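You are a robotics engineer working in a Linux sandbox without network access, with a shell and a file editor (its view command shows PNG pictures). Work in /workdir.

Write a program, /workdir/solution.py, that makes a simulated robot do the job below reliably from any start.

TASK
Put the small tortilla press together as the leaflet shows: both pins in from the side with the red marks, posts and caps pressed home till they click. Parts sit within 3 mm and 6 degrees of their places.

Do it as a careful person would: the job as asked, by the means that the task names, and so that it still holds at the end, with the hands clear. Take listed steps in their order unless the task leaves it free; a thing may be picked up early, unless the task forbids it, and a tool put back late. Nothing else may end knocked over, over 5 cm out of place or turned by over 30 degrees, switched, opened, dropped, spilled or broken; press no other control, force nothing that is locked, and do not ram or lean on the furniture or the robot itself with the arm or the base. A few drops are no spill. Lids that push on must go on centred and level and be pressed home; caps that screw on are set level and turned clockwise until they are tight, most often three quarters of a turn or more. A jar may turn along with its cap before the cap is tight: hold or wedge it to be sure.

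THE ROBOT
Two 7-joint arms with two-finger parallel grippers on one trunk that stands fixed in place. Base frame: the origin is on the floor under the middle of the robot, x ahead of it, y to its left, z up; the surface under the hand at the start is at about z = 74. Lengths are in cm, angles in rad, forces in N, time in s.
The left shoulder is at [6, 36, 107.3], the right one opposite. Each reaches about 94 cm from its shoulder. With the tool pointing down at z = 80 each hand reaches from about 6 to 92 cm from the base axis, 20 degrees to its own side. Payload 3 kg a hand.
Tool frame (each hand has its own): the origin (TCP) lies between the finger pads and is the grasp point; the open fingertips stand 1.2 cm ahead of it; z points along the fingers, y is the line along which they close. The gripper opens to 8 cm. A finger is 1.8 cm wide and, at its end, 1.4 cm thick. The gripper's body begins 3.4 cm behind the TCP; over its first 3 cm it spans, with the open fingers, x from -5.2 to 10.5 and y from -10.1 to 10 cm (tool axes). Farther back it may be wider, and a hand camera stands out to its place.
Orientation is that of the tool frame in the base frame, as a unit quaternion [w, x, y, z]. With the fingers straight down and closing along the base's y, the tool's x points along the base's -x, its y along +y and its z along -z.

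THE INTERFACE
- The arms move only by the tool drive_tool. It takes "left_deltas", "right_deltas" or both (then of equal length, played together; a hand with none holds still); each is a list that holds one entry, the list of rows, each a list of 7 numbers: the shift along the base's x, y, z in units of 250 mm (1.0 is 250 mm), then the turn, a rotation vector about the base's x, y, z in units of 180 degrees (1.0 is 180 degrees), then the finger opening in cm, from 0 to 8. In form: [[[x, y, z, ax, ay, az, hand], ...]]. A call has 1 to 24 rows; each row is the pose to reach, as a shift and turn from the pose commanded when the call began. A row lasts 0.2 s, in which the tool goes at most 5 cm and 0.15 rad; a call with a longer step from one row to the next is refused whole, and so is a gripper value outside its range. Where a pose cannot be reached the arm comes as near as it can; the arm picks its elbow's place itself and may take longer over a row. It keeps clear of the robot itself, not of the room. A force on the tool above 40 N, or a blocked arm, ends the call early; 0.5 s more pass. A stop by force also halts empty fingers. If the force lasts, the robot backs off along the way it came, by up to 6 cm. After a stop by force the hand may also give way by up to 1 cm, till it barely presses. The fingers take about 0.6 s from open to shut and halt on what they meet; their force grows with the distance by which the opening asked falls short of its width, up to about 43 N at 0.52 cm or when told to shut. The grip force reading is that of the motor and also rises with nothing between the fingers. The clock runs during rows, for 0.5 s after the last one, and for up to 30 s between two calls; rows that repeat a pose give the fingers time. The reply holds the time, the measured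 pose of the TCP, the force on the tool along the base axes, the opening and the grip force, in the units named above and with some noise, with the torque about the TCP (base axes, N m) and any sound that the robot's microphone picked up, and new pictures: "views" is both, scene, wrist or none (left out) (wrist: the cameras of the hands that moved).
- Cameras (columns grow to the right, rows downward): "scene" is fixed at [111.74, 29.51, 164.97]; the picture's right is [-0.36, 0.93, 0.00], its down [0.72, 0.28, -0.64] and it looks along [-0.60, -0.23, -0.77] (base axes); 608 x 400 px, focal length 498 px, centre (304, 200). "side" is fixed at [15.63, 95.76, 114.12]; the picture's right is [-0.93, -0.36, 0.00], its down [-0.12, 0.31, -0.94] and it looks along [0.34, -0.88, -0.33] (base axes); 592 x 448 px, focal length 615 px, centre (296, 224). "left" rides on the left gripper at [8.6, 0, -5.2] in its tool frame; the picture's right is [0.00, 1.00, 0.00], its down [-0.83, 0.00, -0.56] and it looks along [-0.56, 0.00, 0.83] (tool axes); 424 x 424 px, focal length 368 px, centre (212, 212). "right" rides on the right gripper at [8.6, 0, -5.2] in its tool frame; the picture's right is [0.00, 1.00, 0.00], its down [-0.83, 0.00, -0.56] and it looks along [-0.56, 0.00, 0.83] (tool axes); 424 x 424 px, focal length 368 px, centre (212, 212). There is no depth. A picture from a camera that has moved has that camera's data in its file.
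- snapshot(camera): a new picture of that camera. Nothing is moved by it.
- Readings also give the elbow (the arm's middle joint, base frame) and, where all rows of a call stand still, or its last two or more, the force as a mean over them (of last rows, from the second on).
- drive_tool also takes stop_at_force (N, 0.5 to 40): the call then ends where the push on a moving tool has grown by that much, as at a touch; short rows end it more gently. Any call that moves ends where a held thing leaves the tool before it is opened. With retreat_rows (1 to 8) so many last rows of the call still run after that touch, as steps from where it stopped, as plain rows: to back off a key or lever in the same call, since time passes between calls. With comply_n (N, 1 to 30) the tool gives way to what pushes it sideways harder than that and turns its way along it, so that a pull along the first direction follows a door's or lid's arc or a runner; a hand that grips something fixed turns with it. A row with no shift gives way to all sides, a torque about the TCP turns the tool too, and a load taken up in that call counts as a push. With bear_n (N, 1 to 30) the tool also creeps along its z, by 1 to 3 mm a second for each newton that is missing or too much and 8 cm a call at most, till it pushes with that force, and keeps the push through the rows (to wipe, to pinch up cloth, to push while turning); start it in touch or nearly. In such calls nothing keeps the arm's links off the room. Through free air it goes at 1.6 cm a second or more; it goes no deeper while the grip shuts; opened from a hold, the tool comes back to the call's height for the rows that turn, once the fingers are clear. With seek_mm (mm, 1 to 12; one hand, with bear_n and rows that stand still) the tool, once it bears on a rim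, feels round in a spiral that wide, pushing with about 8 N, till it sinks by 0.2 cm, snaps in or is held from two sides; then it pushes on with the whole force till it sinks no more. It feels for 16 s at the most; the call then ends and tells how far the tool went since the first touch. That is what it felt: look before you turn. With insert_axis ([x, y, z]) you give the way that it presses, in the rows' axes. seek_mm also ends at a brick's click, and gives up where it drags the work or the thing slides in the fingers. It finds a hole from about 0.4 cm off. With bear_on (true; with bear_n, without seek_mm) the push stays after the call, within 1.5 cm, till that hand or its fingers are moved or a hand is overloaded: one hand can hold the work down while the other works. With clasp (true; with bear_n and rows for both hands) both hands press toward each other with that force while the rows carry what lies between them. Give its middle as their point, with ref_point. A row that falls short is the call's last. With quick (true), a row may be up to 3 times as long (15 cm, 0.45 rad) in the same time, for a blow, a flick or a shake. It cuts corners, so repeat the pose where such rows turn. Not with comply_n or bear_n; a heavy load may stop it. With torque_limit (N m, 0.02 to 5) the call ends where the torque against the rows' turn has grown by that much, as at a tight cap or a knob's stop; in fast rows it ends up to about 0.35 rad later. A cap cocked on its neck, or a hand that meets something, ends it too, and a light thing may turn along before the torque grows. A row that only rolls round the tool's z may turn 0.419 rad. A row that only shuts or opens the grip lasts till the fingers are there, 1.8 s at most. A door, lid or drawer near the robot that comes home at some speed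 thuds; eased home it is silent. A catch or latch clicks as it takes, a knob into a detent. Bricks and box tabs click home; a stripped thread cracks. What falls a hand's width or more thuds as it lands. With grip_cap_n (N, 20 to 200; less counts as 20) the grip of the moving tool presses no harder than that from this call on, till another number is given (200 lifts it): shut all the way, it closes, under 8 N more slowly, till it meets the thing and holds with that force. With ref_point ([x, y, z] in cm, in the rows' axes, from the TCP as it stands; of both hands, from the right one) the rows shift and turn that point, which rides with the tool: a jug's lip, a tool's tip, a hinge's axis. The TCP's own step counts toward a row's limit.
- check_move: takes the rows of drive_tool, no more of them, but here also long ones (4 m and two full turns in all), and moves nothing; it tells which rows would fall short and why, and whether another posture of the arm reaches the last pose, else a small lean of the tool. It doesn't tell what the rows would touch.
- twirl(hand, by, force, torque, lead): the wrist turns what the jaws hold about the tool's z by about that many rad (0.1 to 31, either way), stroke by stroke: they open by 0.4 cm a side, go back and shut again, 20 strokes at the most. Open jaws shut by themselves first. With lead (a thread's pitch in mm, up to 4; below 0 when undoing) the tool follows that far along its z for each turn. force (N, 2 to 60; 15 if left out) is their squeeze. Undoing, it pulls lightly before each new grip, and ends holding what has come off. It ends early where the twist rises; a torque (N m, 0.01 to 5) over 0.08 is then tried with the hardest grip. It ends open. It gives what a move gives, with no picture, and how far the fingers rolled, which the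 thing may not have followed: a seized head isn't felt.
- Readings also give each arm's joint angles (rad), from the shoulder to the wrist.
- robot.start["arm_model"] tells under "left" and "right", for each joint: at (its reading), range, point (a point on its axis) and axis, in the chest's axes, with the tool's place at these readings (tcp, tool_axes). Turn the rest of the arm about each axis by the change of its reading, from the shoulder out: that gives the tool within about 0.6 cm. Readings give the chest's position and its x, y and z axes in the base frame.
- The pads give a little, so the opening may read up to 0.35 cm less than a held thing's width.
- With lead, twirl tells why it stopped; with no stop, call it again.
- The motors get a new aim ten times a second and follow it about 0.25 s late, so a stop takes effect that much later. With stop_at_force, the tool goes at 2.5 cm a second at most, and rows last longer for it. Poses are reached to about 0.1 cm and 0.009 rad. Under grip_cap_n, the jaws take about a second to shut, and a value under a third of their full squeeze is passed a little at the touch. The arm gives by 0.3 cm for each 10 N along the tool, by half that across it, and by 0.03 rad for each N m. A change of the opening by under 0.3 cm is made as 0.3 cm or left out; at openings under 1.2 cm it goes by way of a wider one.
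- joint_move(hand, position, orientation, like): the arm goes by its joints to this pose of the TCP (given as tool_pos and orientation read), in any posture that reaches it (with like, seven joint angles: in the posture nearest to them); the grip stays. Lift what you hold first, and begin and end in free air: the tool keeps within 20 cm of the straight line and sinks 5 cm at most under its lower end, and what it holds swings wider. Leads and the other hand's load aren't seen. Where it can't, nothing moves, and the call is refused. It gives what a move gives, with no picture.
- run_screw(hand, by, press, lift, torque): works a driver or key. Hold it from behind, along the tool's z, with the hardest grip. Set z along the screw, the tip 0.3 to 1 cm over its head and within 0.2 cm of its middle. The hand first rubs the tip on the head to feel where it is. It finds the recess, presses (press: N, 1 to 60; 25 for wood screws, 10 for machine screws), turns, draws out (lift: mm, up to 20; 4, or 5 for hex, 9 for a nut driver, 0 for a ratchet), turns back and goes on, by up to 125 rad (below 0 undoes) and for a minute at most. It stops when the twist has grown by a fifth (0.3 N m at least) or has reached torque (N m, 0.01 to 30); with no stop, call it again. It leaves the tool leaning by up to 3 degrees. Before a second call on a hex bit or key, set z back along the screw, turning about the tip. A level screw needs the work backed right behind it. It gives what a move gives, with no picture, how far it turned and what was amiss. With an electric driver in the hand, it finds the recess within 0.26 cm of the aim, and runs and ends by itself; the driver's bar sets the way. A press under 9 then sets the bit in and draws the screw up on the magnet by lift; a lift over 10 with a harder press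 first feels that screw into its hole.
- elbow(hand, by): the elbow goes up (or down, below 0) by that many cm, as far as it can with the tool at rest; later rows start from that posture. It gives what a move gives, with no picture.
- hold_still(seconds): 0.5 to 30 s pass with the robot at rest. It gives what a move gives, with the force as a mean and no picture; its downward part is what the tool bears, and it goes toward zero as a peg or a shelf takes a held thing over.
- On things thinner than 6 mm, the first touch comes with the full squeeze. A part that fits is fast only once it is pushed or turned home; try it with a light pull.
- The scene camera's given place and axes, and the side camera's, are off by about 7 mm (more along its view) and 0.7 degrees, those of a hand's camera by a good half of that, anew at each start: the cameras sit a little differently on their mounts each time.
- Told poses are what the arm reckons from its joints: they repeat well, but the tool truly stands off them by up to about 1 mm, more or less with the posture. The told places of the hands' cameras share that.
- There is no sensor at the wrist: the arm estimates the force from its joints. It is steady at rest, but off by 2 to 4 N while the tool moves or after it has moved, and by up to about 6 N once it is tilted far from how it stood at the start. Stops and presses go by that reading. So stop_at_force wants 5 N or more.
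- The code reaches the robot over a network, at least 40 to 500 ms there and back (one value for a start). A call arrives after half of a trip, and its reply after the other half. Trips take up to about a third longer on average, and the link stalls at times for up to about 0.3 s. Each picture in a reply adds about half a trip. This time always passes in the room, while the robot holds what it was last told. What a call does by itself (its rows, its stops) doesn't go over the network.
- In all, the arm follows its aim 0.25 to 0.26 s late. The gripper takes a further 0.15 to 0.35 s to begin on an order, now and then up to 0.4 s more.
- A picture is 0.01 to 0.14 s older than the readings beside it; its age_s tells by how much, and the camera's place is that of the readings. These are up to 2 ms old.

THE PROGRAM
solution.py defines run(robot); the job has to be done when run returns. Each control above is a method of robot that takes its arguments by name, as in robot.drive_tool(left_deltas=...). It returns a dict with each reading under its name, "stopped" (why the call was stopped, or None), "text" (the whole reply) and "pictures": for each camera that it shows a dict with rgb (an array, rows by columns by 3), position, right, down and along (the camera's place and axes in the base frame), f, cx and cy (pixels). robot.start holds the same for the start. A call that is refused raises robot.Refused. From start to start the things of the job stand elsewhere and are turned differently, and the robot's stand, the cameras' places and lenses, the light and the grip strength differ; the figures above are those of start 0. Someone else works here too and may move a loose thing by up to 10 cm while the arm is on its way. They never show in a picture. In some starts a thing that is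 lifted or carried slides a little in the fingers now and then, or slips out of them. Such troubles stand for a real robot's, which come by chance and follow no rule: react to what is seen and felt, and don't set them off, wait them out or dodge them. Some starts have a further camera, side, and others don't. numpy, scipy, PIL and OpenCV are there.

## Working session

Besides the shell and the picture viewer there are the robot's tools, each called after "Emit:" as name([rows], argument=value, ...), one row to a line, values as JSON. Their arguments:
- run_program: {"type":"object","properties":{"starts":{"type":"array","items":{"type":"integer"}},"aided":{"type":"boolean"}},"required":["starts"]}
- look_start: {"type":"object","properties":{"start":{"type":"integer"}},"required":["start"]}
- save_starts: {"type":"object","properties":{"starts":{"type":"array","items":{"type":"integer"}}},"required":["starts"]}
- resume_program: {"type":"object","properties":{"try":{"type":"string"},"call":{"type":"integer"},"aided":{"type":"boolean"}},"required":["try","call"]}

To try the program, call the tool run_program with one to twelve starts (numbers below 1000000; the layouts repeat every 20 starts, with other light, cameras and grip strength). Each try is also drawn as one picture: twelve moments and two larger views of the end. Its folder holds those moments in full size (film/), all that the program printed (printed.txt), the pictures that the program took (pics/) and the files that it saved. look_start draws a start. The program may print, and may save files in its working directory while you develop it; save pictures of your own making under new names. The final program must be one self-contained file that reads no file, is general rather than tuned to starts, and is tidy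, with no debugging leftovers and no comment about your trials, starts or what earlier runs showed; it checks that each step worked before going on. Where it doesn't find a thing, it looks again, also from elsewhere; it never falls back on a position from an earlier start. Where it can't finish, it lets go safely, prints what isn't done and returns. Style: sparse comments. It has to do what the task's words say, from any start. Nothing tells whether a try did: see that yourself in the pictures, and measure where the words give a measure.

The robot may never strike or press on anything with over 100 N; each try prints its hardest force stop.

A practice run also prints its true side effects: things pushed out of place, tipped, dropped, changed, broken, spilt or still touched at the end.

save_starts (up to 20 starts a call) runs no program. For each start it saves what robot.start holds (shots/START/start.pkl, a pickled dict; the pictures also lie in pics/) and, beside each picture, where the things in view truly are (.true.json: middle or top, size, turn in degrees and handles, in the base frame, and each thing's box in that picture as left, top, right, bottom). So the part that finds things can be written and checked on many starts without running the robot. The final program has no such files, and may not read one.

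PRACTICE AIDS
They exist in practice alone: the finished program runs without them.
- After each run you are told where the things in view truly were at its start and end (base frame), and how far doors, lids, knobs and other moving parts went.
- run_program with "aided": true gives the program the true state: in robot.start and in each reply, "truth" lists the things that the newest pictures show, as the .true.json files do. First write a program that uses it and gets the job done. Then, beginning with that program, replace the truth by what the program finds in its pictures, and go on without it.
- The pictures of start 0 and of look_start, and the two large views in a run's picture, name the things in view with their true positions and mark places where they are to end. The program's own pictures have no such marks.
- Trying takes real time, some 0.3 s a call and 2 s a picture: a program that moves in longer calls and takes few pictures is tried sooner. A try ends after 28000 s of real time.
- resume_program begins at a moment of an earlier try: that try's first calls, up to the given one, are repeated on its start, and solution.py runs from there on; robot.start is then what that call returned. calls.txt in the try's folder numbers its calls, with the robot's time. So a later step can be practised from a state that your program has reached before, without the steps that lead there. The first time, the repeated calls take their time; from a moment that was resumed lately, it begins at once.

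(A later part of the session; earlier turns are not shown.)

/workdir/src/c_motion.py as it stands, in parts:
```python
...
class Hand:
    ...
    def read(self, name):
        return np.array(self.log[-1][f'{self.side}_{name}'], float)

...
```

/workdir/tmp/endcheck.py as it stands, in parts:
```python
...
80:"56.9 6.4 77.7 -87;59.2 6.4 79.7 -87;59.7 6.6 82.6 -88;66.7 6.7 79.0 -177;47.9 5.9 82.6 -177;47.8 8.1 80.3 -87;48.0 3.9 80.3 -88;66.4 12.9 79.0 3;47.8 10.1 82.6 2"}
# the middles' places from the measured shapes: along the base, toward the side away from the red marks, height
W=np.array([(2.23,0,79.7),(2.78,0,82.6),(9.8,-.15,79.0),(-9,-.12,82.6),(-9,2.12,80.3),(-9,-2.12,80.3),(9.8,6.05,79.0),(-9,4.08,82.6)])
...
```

```bash
cd /workdir && python3 - <<'E'
s=open('tmp/endcheck.py').read()
i=s.index('E={');k=s.index('# the middles')
new='''E={
81:"45.0 14.5 77.7 -79;47.3 14.9 79.7 -79;47.8 15.1 82.6 -79;54.7 16.2 79.0 -169;36.2 12.7 82.6 -169;35.8 14.9 80.3 -79;36.6 10.8 80.3 -79;53.5 22.4 78.9 11;35.4 16.8 82.6 11",
82:"50.1 6.6 77.7 -90;52.4 6.5 79.7 -91;52.9 6.6 82.6 -91;59.9 6.3 79.0 179;41.1 6.5 82.6 180;41.2 8.7 80.3 89;41.1 4.5 80.3 90;60.0 12.5 79.0 -1;41.1 10.7 82.6 0",
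83:"47.1 8.4 77.7 -89;49.3 8.6 79.7 -89;49.9 8.5 82.6 -89;56.8 8.5 79.0 -179;38.1 8.1 82.6 -179;38.0 10.4 80.3 91;38.1 6.2 80.3 92;56.7 14.7 79.0 1;38.0 12.3 82.6 1",
84:"52.8 5.7 77.7 -83;55.0 6.1 79.7 -82;55.7 6.1 82.6 -82;62.5 6.8 79.0 -173;43.9 4.5 82.6 -173;43.6 6.7 80.3 -83;44.2 2.5 80.3 -83;61.7 13.0 79.0 7;43.4 8.6 82.6 7",
85:"43.0 2.7 77.7 -90;45.2 2.7 79.7 -90;45.8 2.8 82.6 -90;52.8 2.6 79.0 -180;33.9 2.6 82.6 -180;34.0 4.8 80.3 -90;34.0 0.6 80.3 -89;52.8 8.8 79.0 0;33.9 6.8 82.6 0",
86:"46.5 14.0 77.7 -92;48.8 13.9 79.7 -93;49.4 13.7 82.6 -93;56.4 13.4 79.0 177;37.6 14.2 82.6 178;37.6 16.5 80.3 -92;37.5 12.3 80.3 -92;56.6 19.6 79.0 -3;37.8 18.4 82.6 -2",
87:"41.3 12.7 77.7 -89;43.6 12.7 79.7 -89;44.1 12.7 82.6 -90;51.1 12.7 79.0 -179;32.3 12.5 82.6 -179;32.3 14.7 80.3 90;32.3 10.5 80.3 90;51.1 18.9 79.0 1;32.3 16.7 82.6 0",
88:"50.7 15.3 77.7 -90;53.0 15.3 79.7 -90;53.5 15.3 82.6 -90;60.6 15.2 79.0 -180;41.7 15.1 82.6 1;41.7 17.3 80.3 -90;41.7 13.1 80.3 -89;60.5 21.4 79.0 0;41.7 19.3 82.6 1",
89:"55.6 12.4 77.7 -90;57.9 12.4 79.7 -90;58.4 12.3 82.6 -91;65.4 12.2 79.0 180;46.6 12.3 82.6 180;46.6 14.6 80.3 -90;46.5 10.4 80.3 -90;65.4 18.4 79.0 0;46.6 16.5 82.6 0",
90:"48.4 16.2 77.7 -101;50.6 15.7 79.7 -101;51.2 15.6 82.6 -101;58.0 14.2 79.0 169;39.6 17.8 82.6 169;40.0 20.0 80.3 -101;39.2 15.8 80.3 -101;59.2 20.3 79.0 -11;40.4 21.9 82.6 -11"}
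'''
open('tmp/endcheck.py','w').write(s[:i]+new+s[k:])
from PIL import Image, ImageDraw
import glob
W=Image.new('RGB',(5*400,4*400))
for k,s in enumerate(range(81,91)):
    f=sorted(glob.glob(f'runs/061_start{s}/pics/*.png'))
    for r,p in enumerate(f[-2:]):
        im=Image.open(p).convert('RGB').resize((400,400))
        ImageDraw.Draw(im).text((4,4),f'{s} {p.split("/")[-1]}',fill='yellow')
        W.paste(im,((k%5)*400,((k//5)*2+r)*400))
W.save('tmp/ends61.png')
E
python3 tmp/endcheck.py
```

```text
81 mm off: [1.1 1.  0.6 0.4 0.5 1.  1.4 0.2] worst cap | turn off max 0.0
82 mm off: [1.2 0.2 1.5 0.2 1.  0.2 1.8 0.2] worst cap | turn off max 1.0
83 mm off: [1.6 0.6 1.3 0.2 0.7 0.9 1.2 0.4] worst lid | turn off max 1.0
84 mm off: [1.3 1.5 0.7 0.2 0.1 0.7 1.3 0.6] worst lever | turn off max 1.0
85 mm off: [0.3 1.  0.5 1.  0.2 0.2 0.5 1. ] worst shortpin | turn off max 1.0
86 mm off: [0.7 2.4 1.6 1.  0.7 1.3 1.4 1.5] worst lever | turn off max 1.0
87 mm off: [0.8 0.5 0.2 0.8 0.5 0.9 1.1 1. ] worst cap | turn off max 1.0
88 mm off: [0.7 0.2 1.1 0.8 1.2 0.8 0.5 0.8] worst post | turn off max 1.0
89 mm off: [0.7 1.  0.5 0.2 0.8 1.6 0.5 0.2] worst post | turn off max 1.0
90 mm off: [0.8 1.  0.2 0.6 0.3 0.5 0.4 0.6] worst lever | turn off max 0.0
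```

View /workdir/tmp/ends61.png

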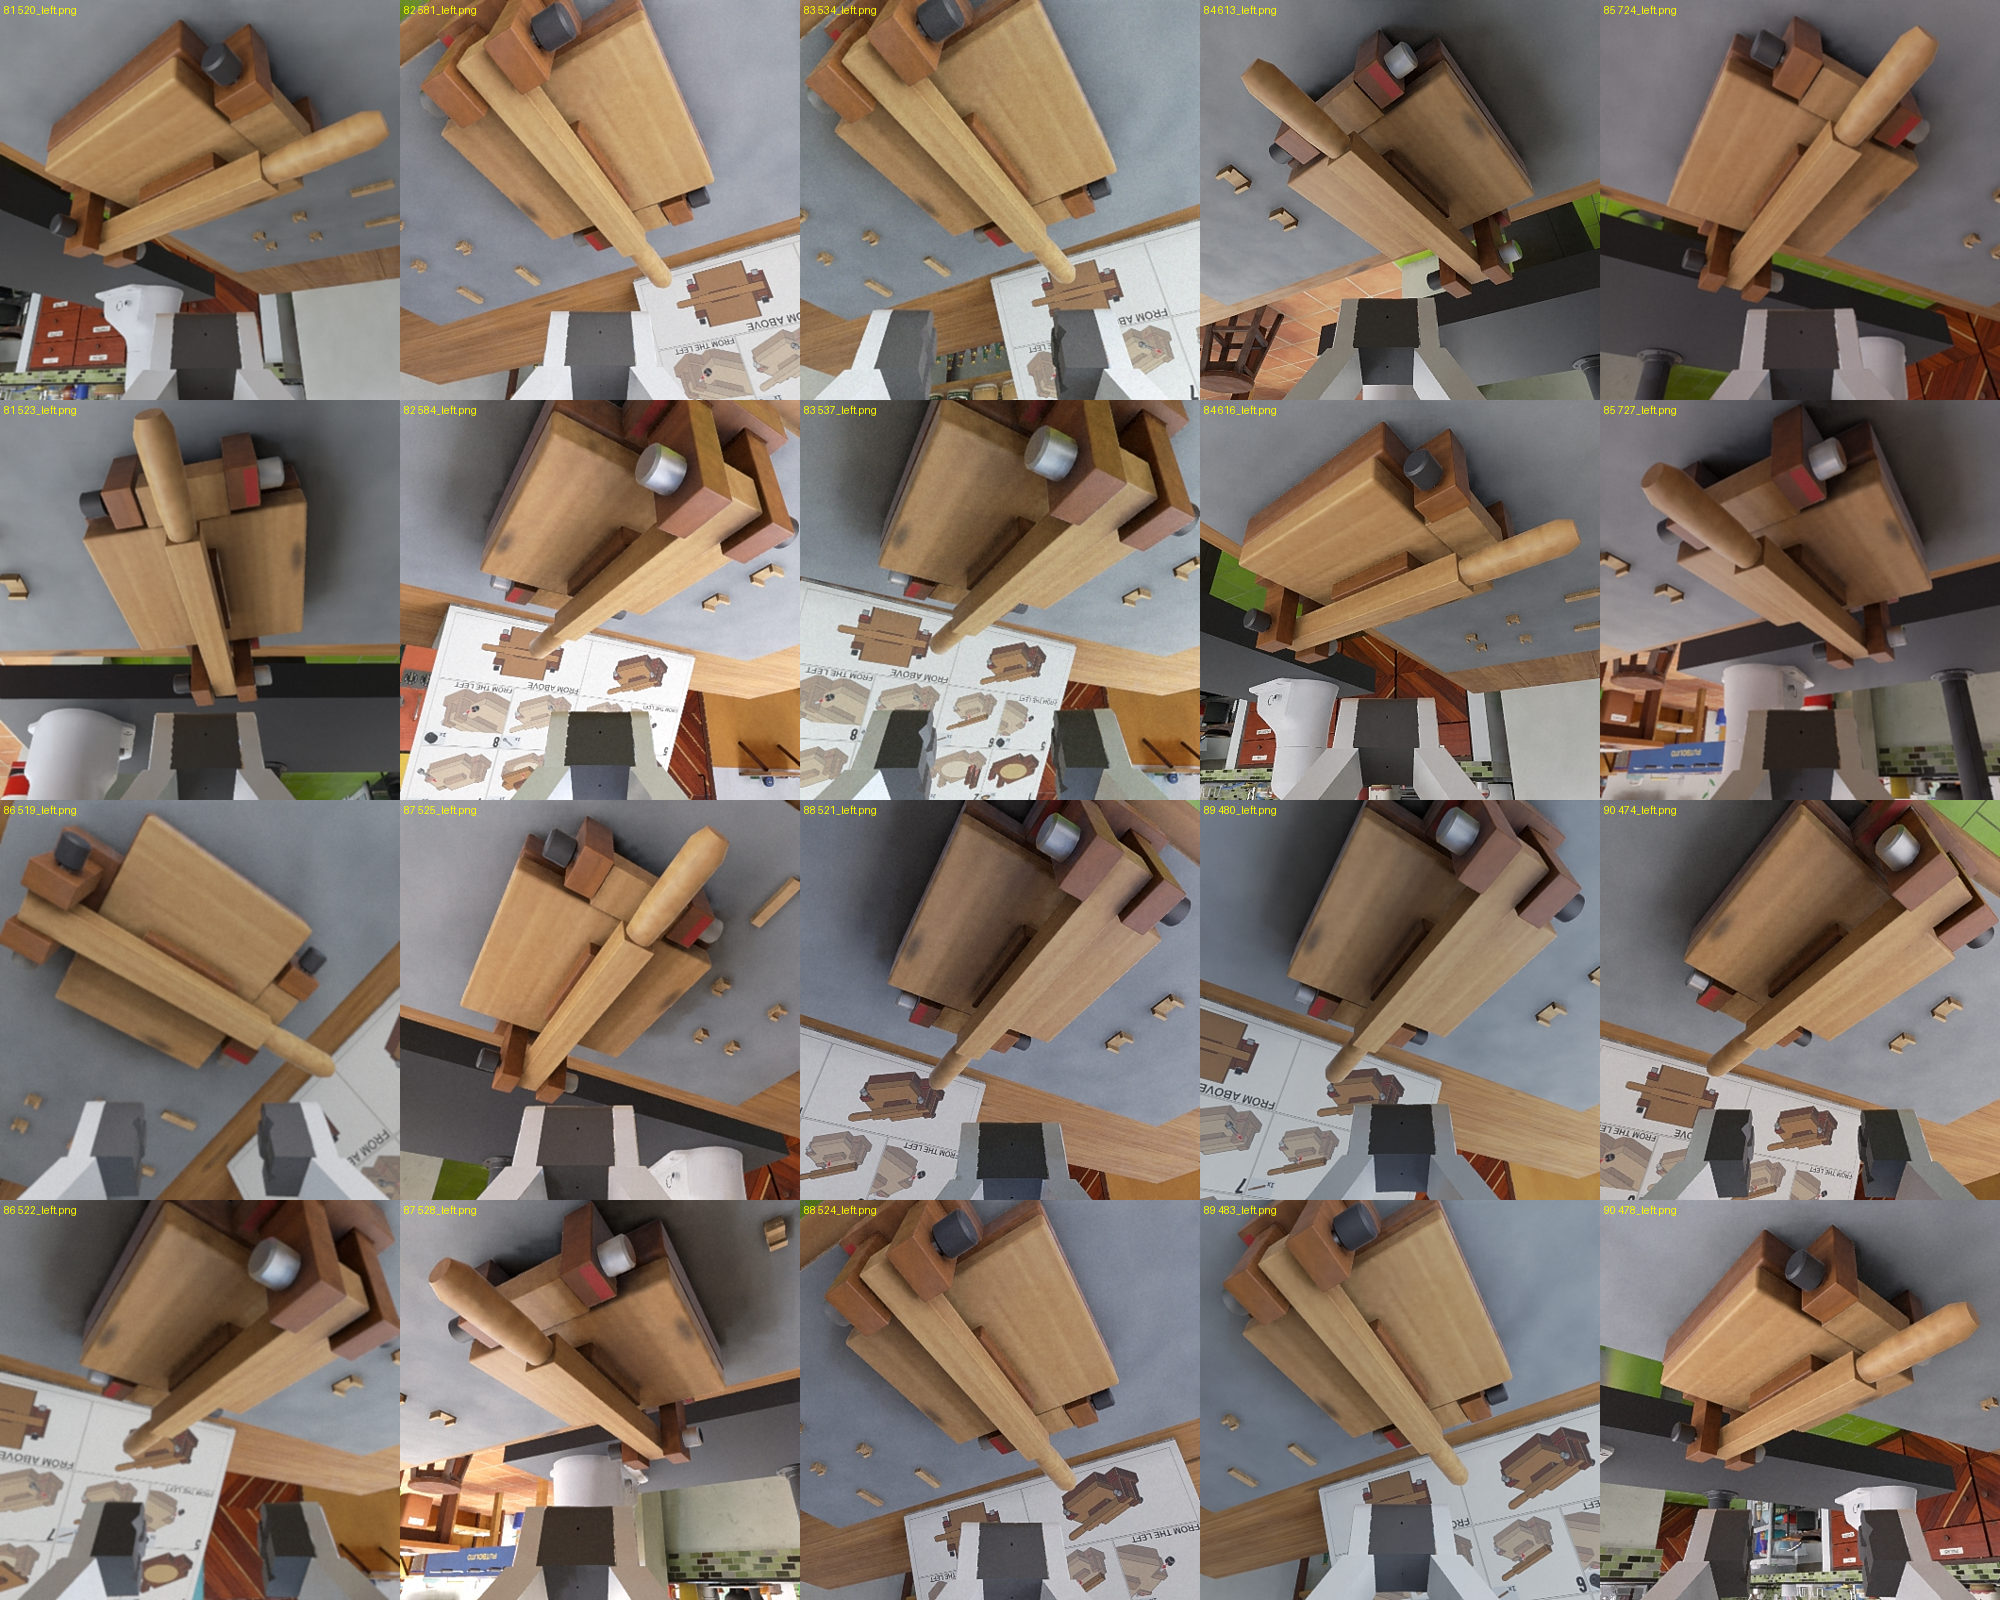

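```bash
cd /workdir && for d in runs/060_start* runs/061_start*; do cmp -s solution.py $d/solution.py || echo "differs $d"; done; echo compared; cat runs/06[01]_start*/printed.txt | sort | uniq -c; grep -l slipped runs/06[01]_start*/printed.txt | wc -l; grep -n '^import\|^from\|open(' solution.py; grep -n '#' solution.py | grep -v -- '-----' | cut -c1-150
python3 - <<'E'
from PIL import Image, ImageDraw
import glob
f=sorted(glob.glob('runs/060_start74/pics/*.png'))[14:62]
W=Image.new('RGB',(8*240,6*240))
for k,p in enumerate(f):
    im=Image.open(p).convert('RGB').resize((240,240));ImageDraw.Draw(im).text((4,4),p.split('/')[-1],fill='yellow');W.paste(im,((k%8)*240,(k//8)*240))
W.save('tmp/s74.png')
E
```

```text
compared
     20 The press is together.
      1 Trouble: the left hand has no clear way.
      2 Trouble: the lever slipped out of the right hand.
      2 Trouble: the lid cannot be brought to its place as it is held.
      1 Trouble: the long pin is blocked.
      3 Trouble: the long pin slipped out of the right hand.
      1 Trouble: the long pin's cap cannot be brought to its place as it is held.
      2 Trouble: the short pin is blocked.
      1 Trouble: the short pin slipped out of the right hand.
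      2 Trouble: the short pin's cap does not go onto its pin.
      1 Trouble: the short pin's cap slipped out of the left hand.
5
2:import collections
3:import contextlib
4:import itertools
6:import cv2
7:import numpy as np
8:from scipy.spatial.transform import Rotation
75:# An edge sample is a row: the point, the edge's direction, and a step out of the solid.
230:# Every part's x axis runs along its pin. The base has its red marks at +x and its ears at +y.
302:# How many pixels far a fit looks for edges, step by step.
741:    # The attitudes in which it is expected, may lie after a fall, or may lean on something.
743:    # Poses that look the same but for the holes, and those holes.
745:    # How far its pose is in doubt on the table and in the fingers, and the score of a sure sighting.
747:    # Its middle, the point that has to fit, the distance to look from, and how far it can slide down in the fingers.
749:    # A site is where the tool may hold it: a frame, the width there, how far the TCP stays back, a cost.
752:    # Spare sites only serve to lay it down anew, in one of its lays or at a tip from which it topples into that.
754:    # Where room is short, the fingers may come askew and turn it into line as they shut.
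1363:        # After failures, chance varies the choice of grip.
1365:        # A loose part that the fingers can't get at.
1499:# Where to feel for an opening: a point, and three rings round it.
1733:        # A part that lands on a rim may tip in the fingers unfelt, so each such miss shifts the first probe.
```

View /workdir/runs/060_start74/film.png

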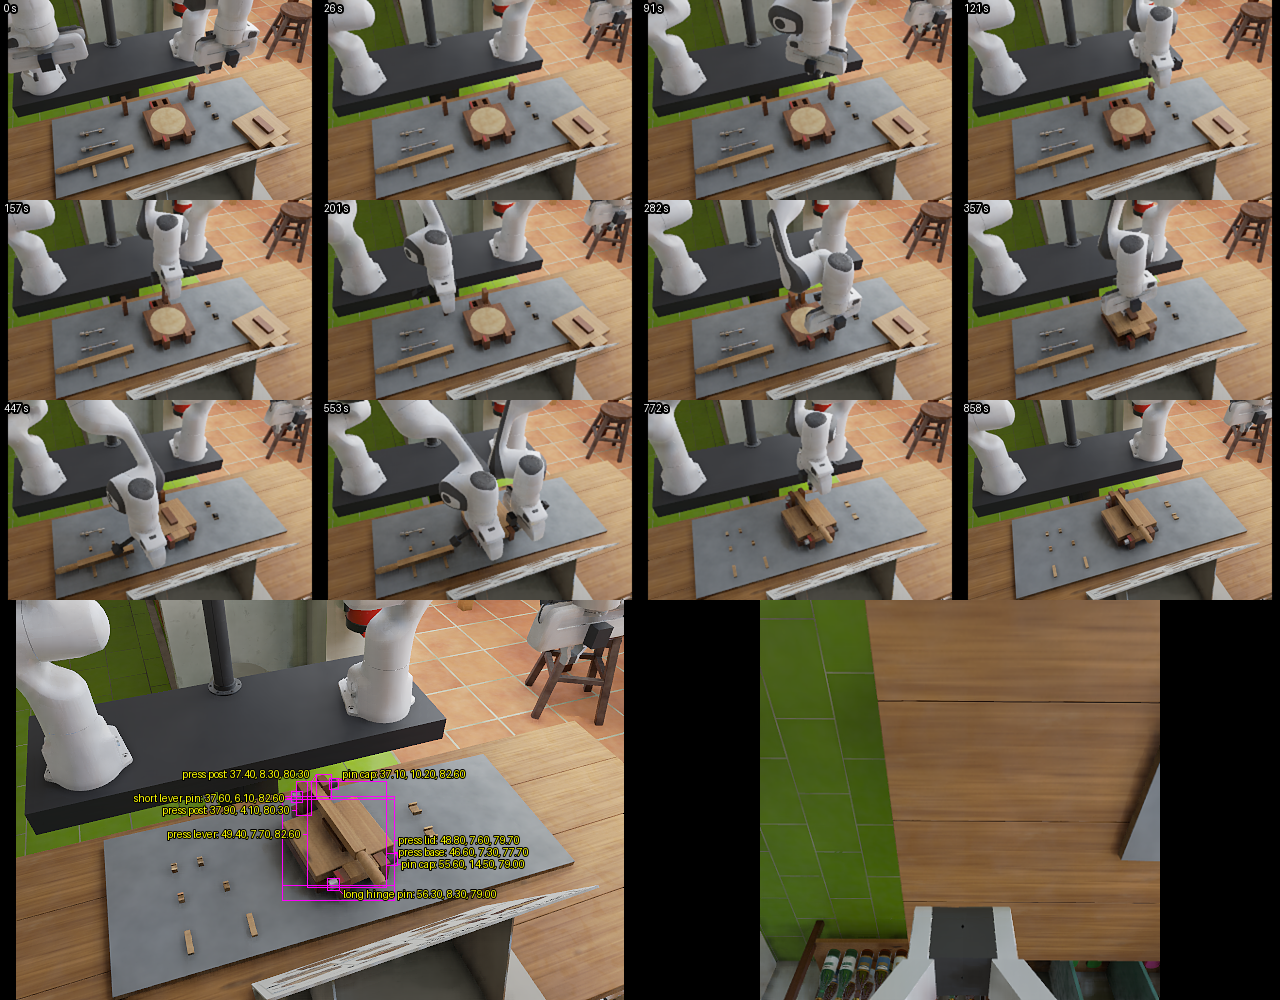

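View /workdir/tmp/s74.png

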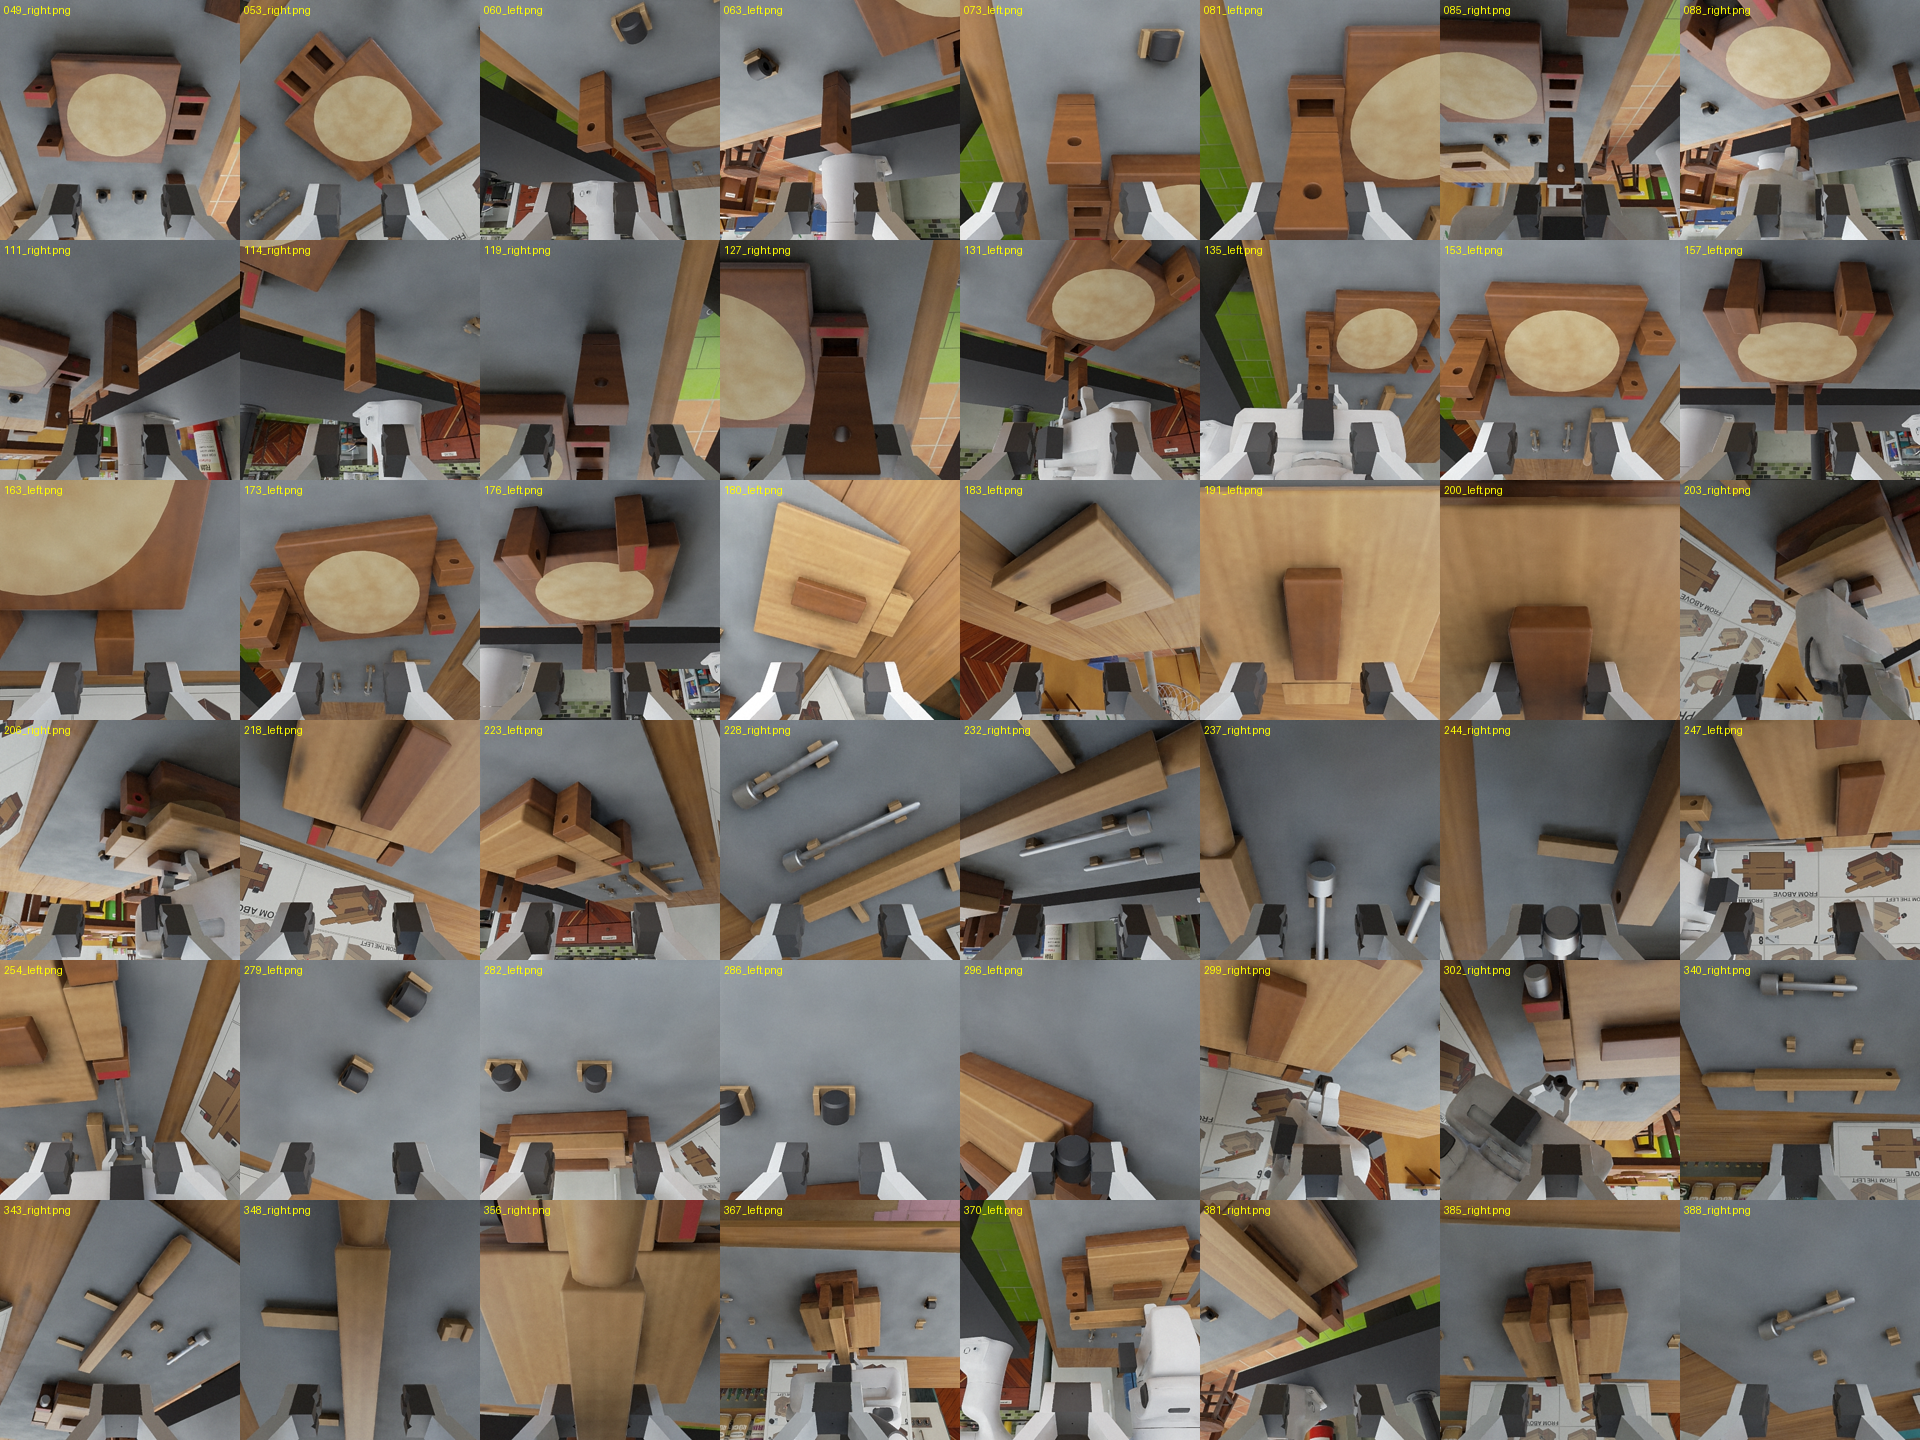

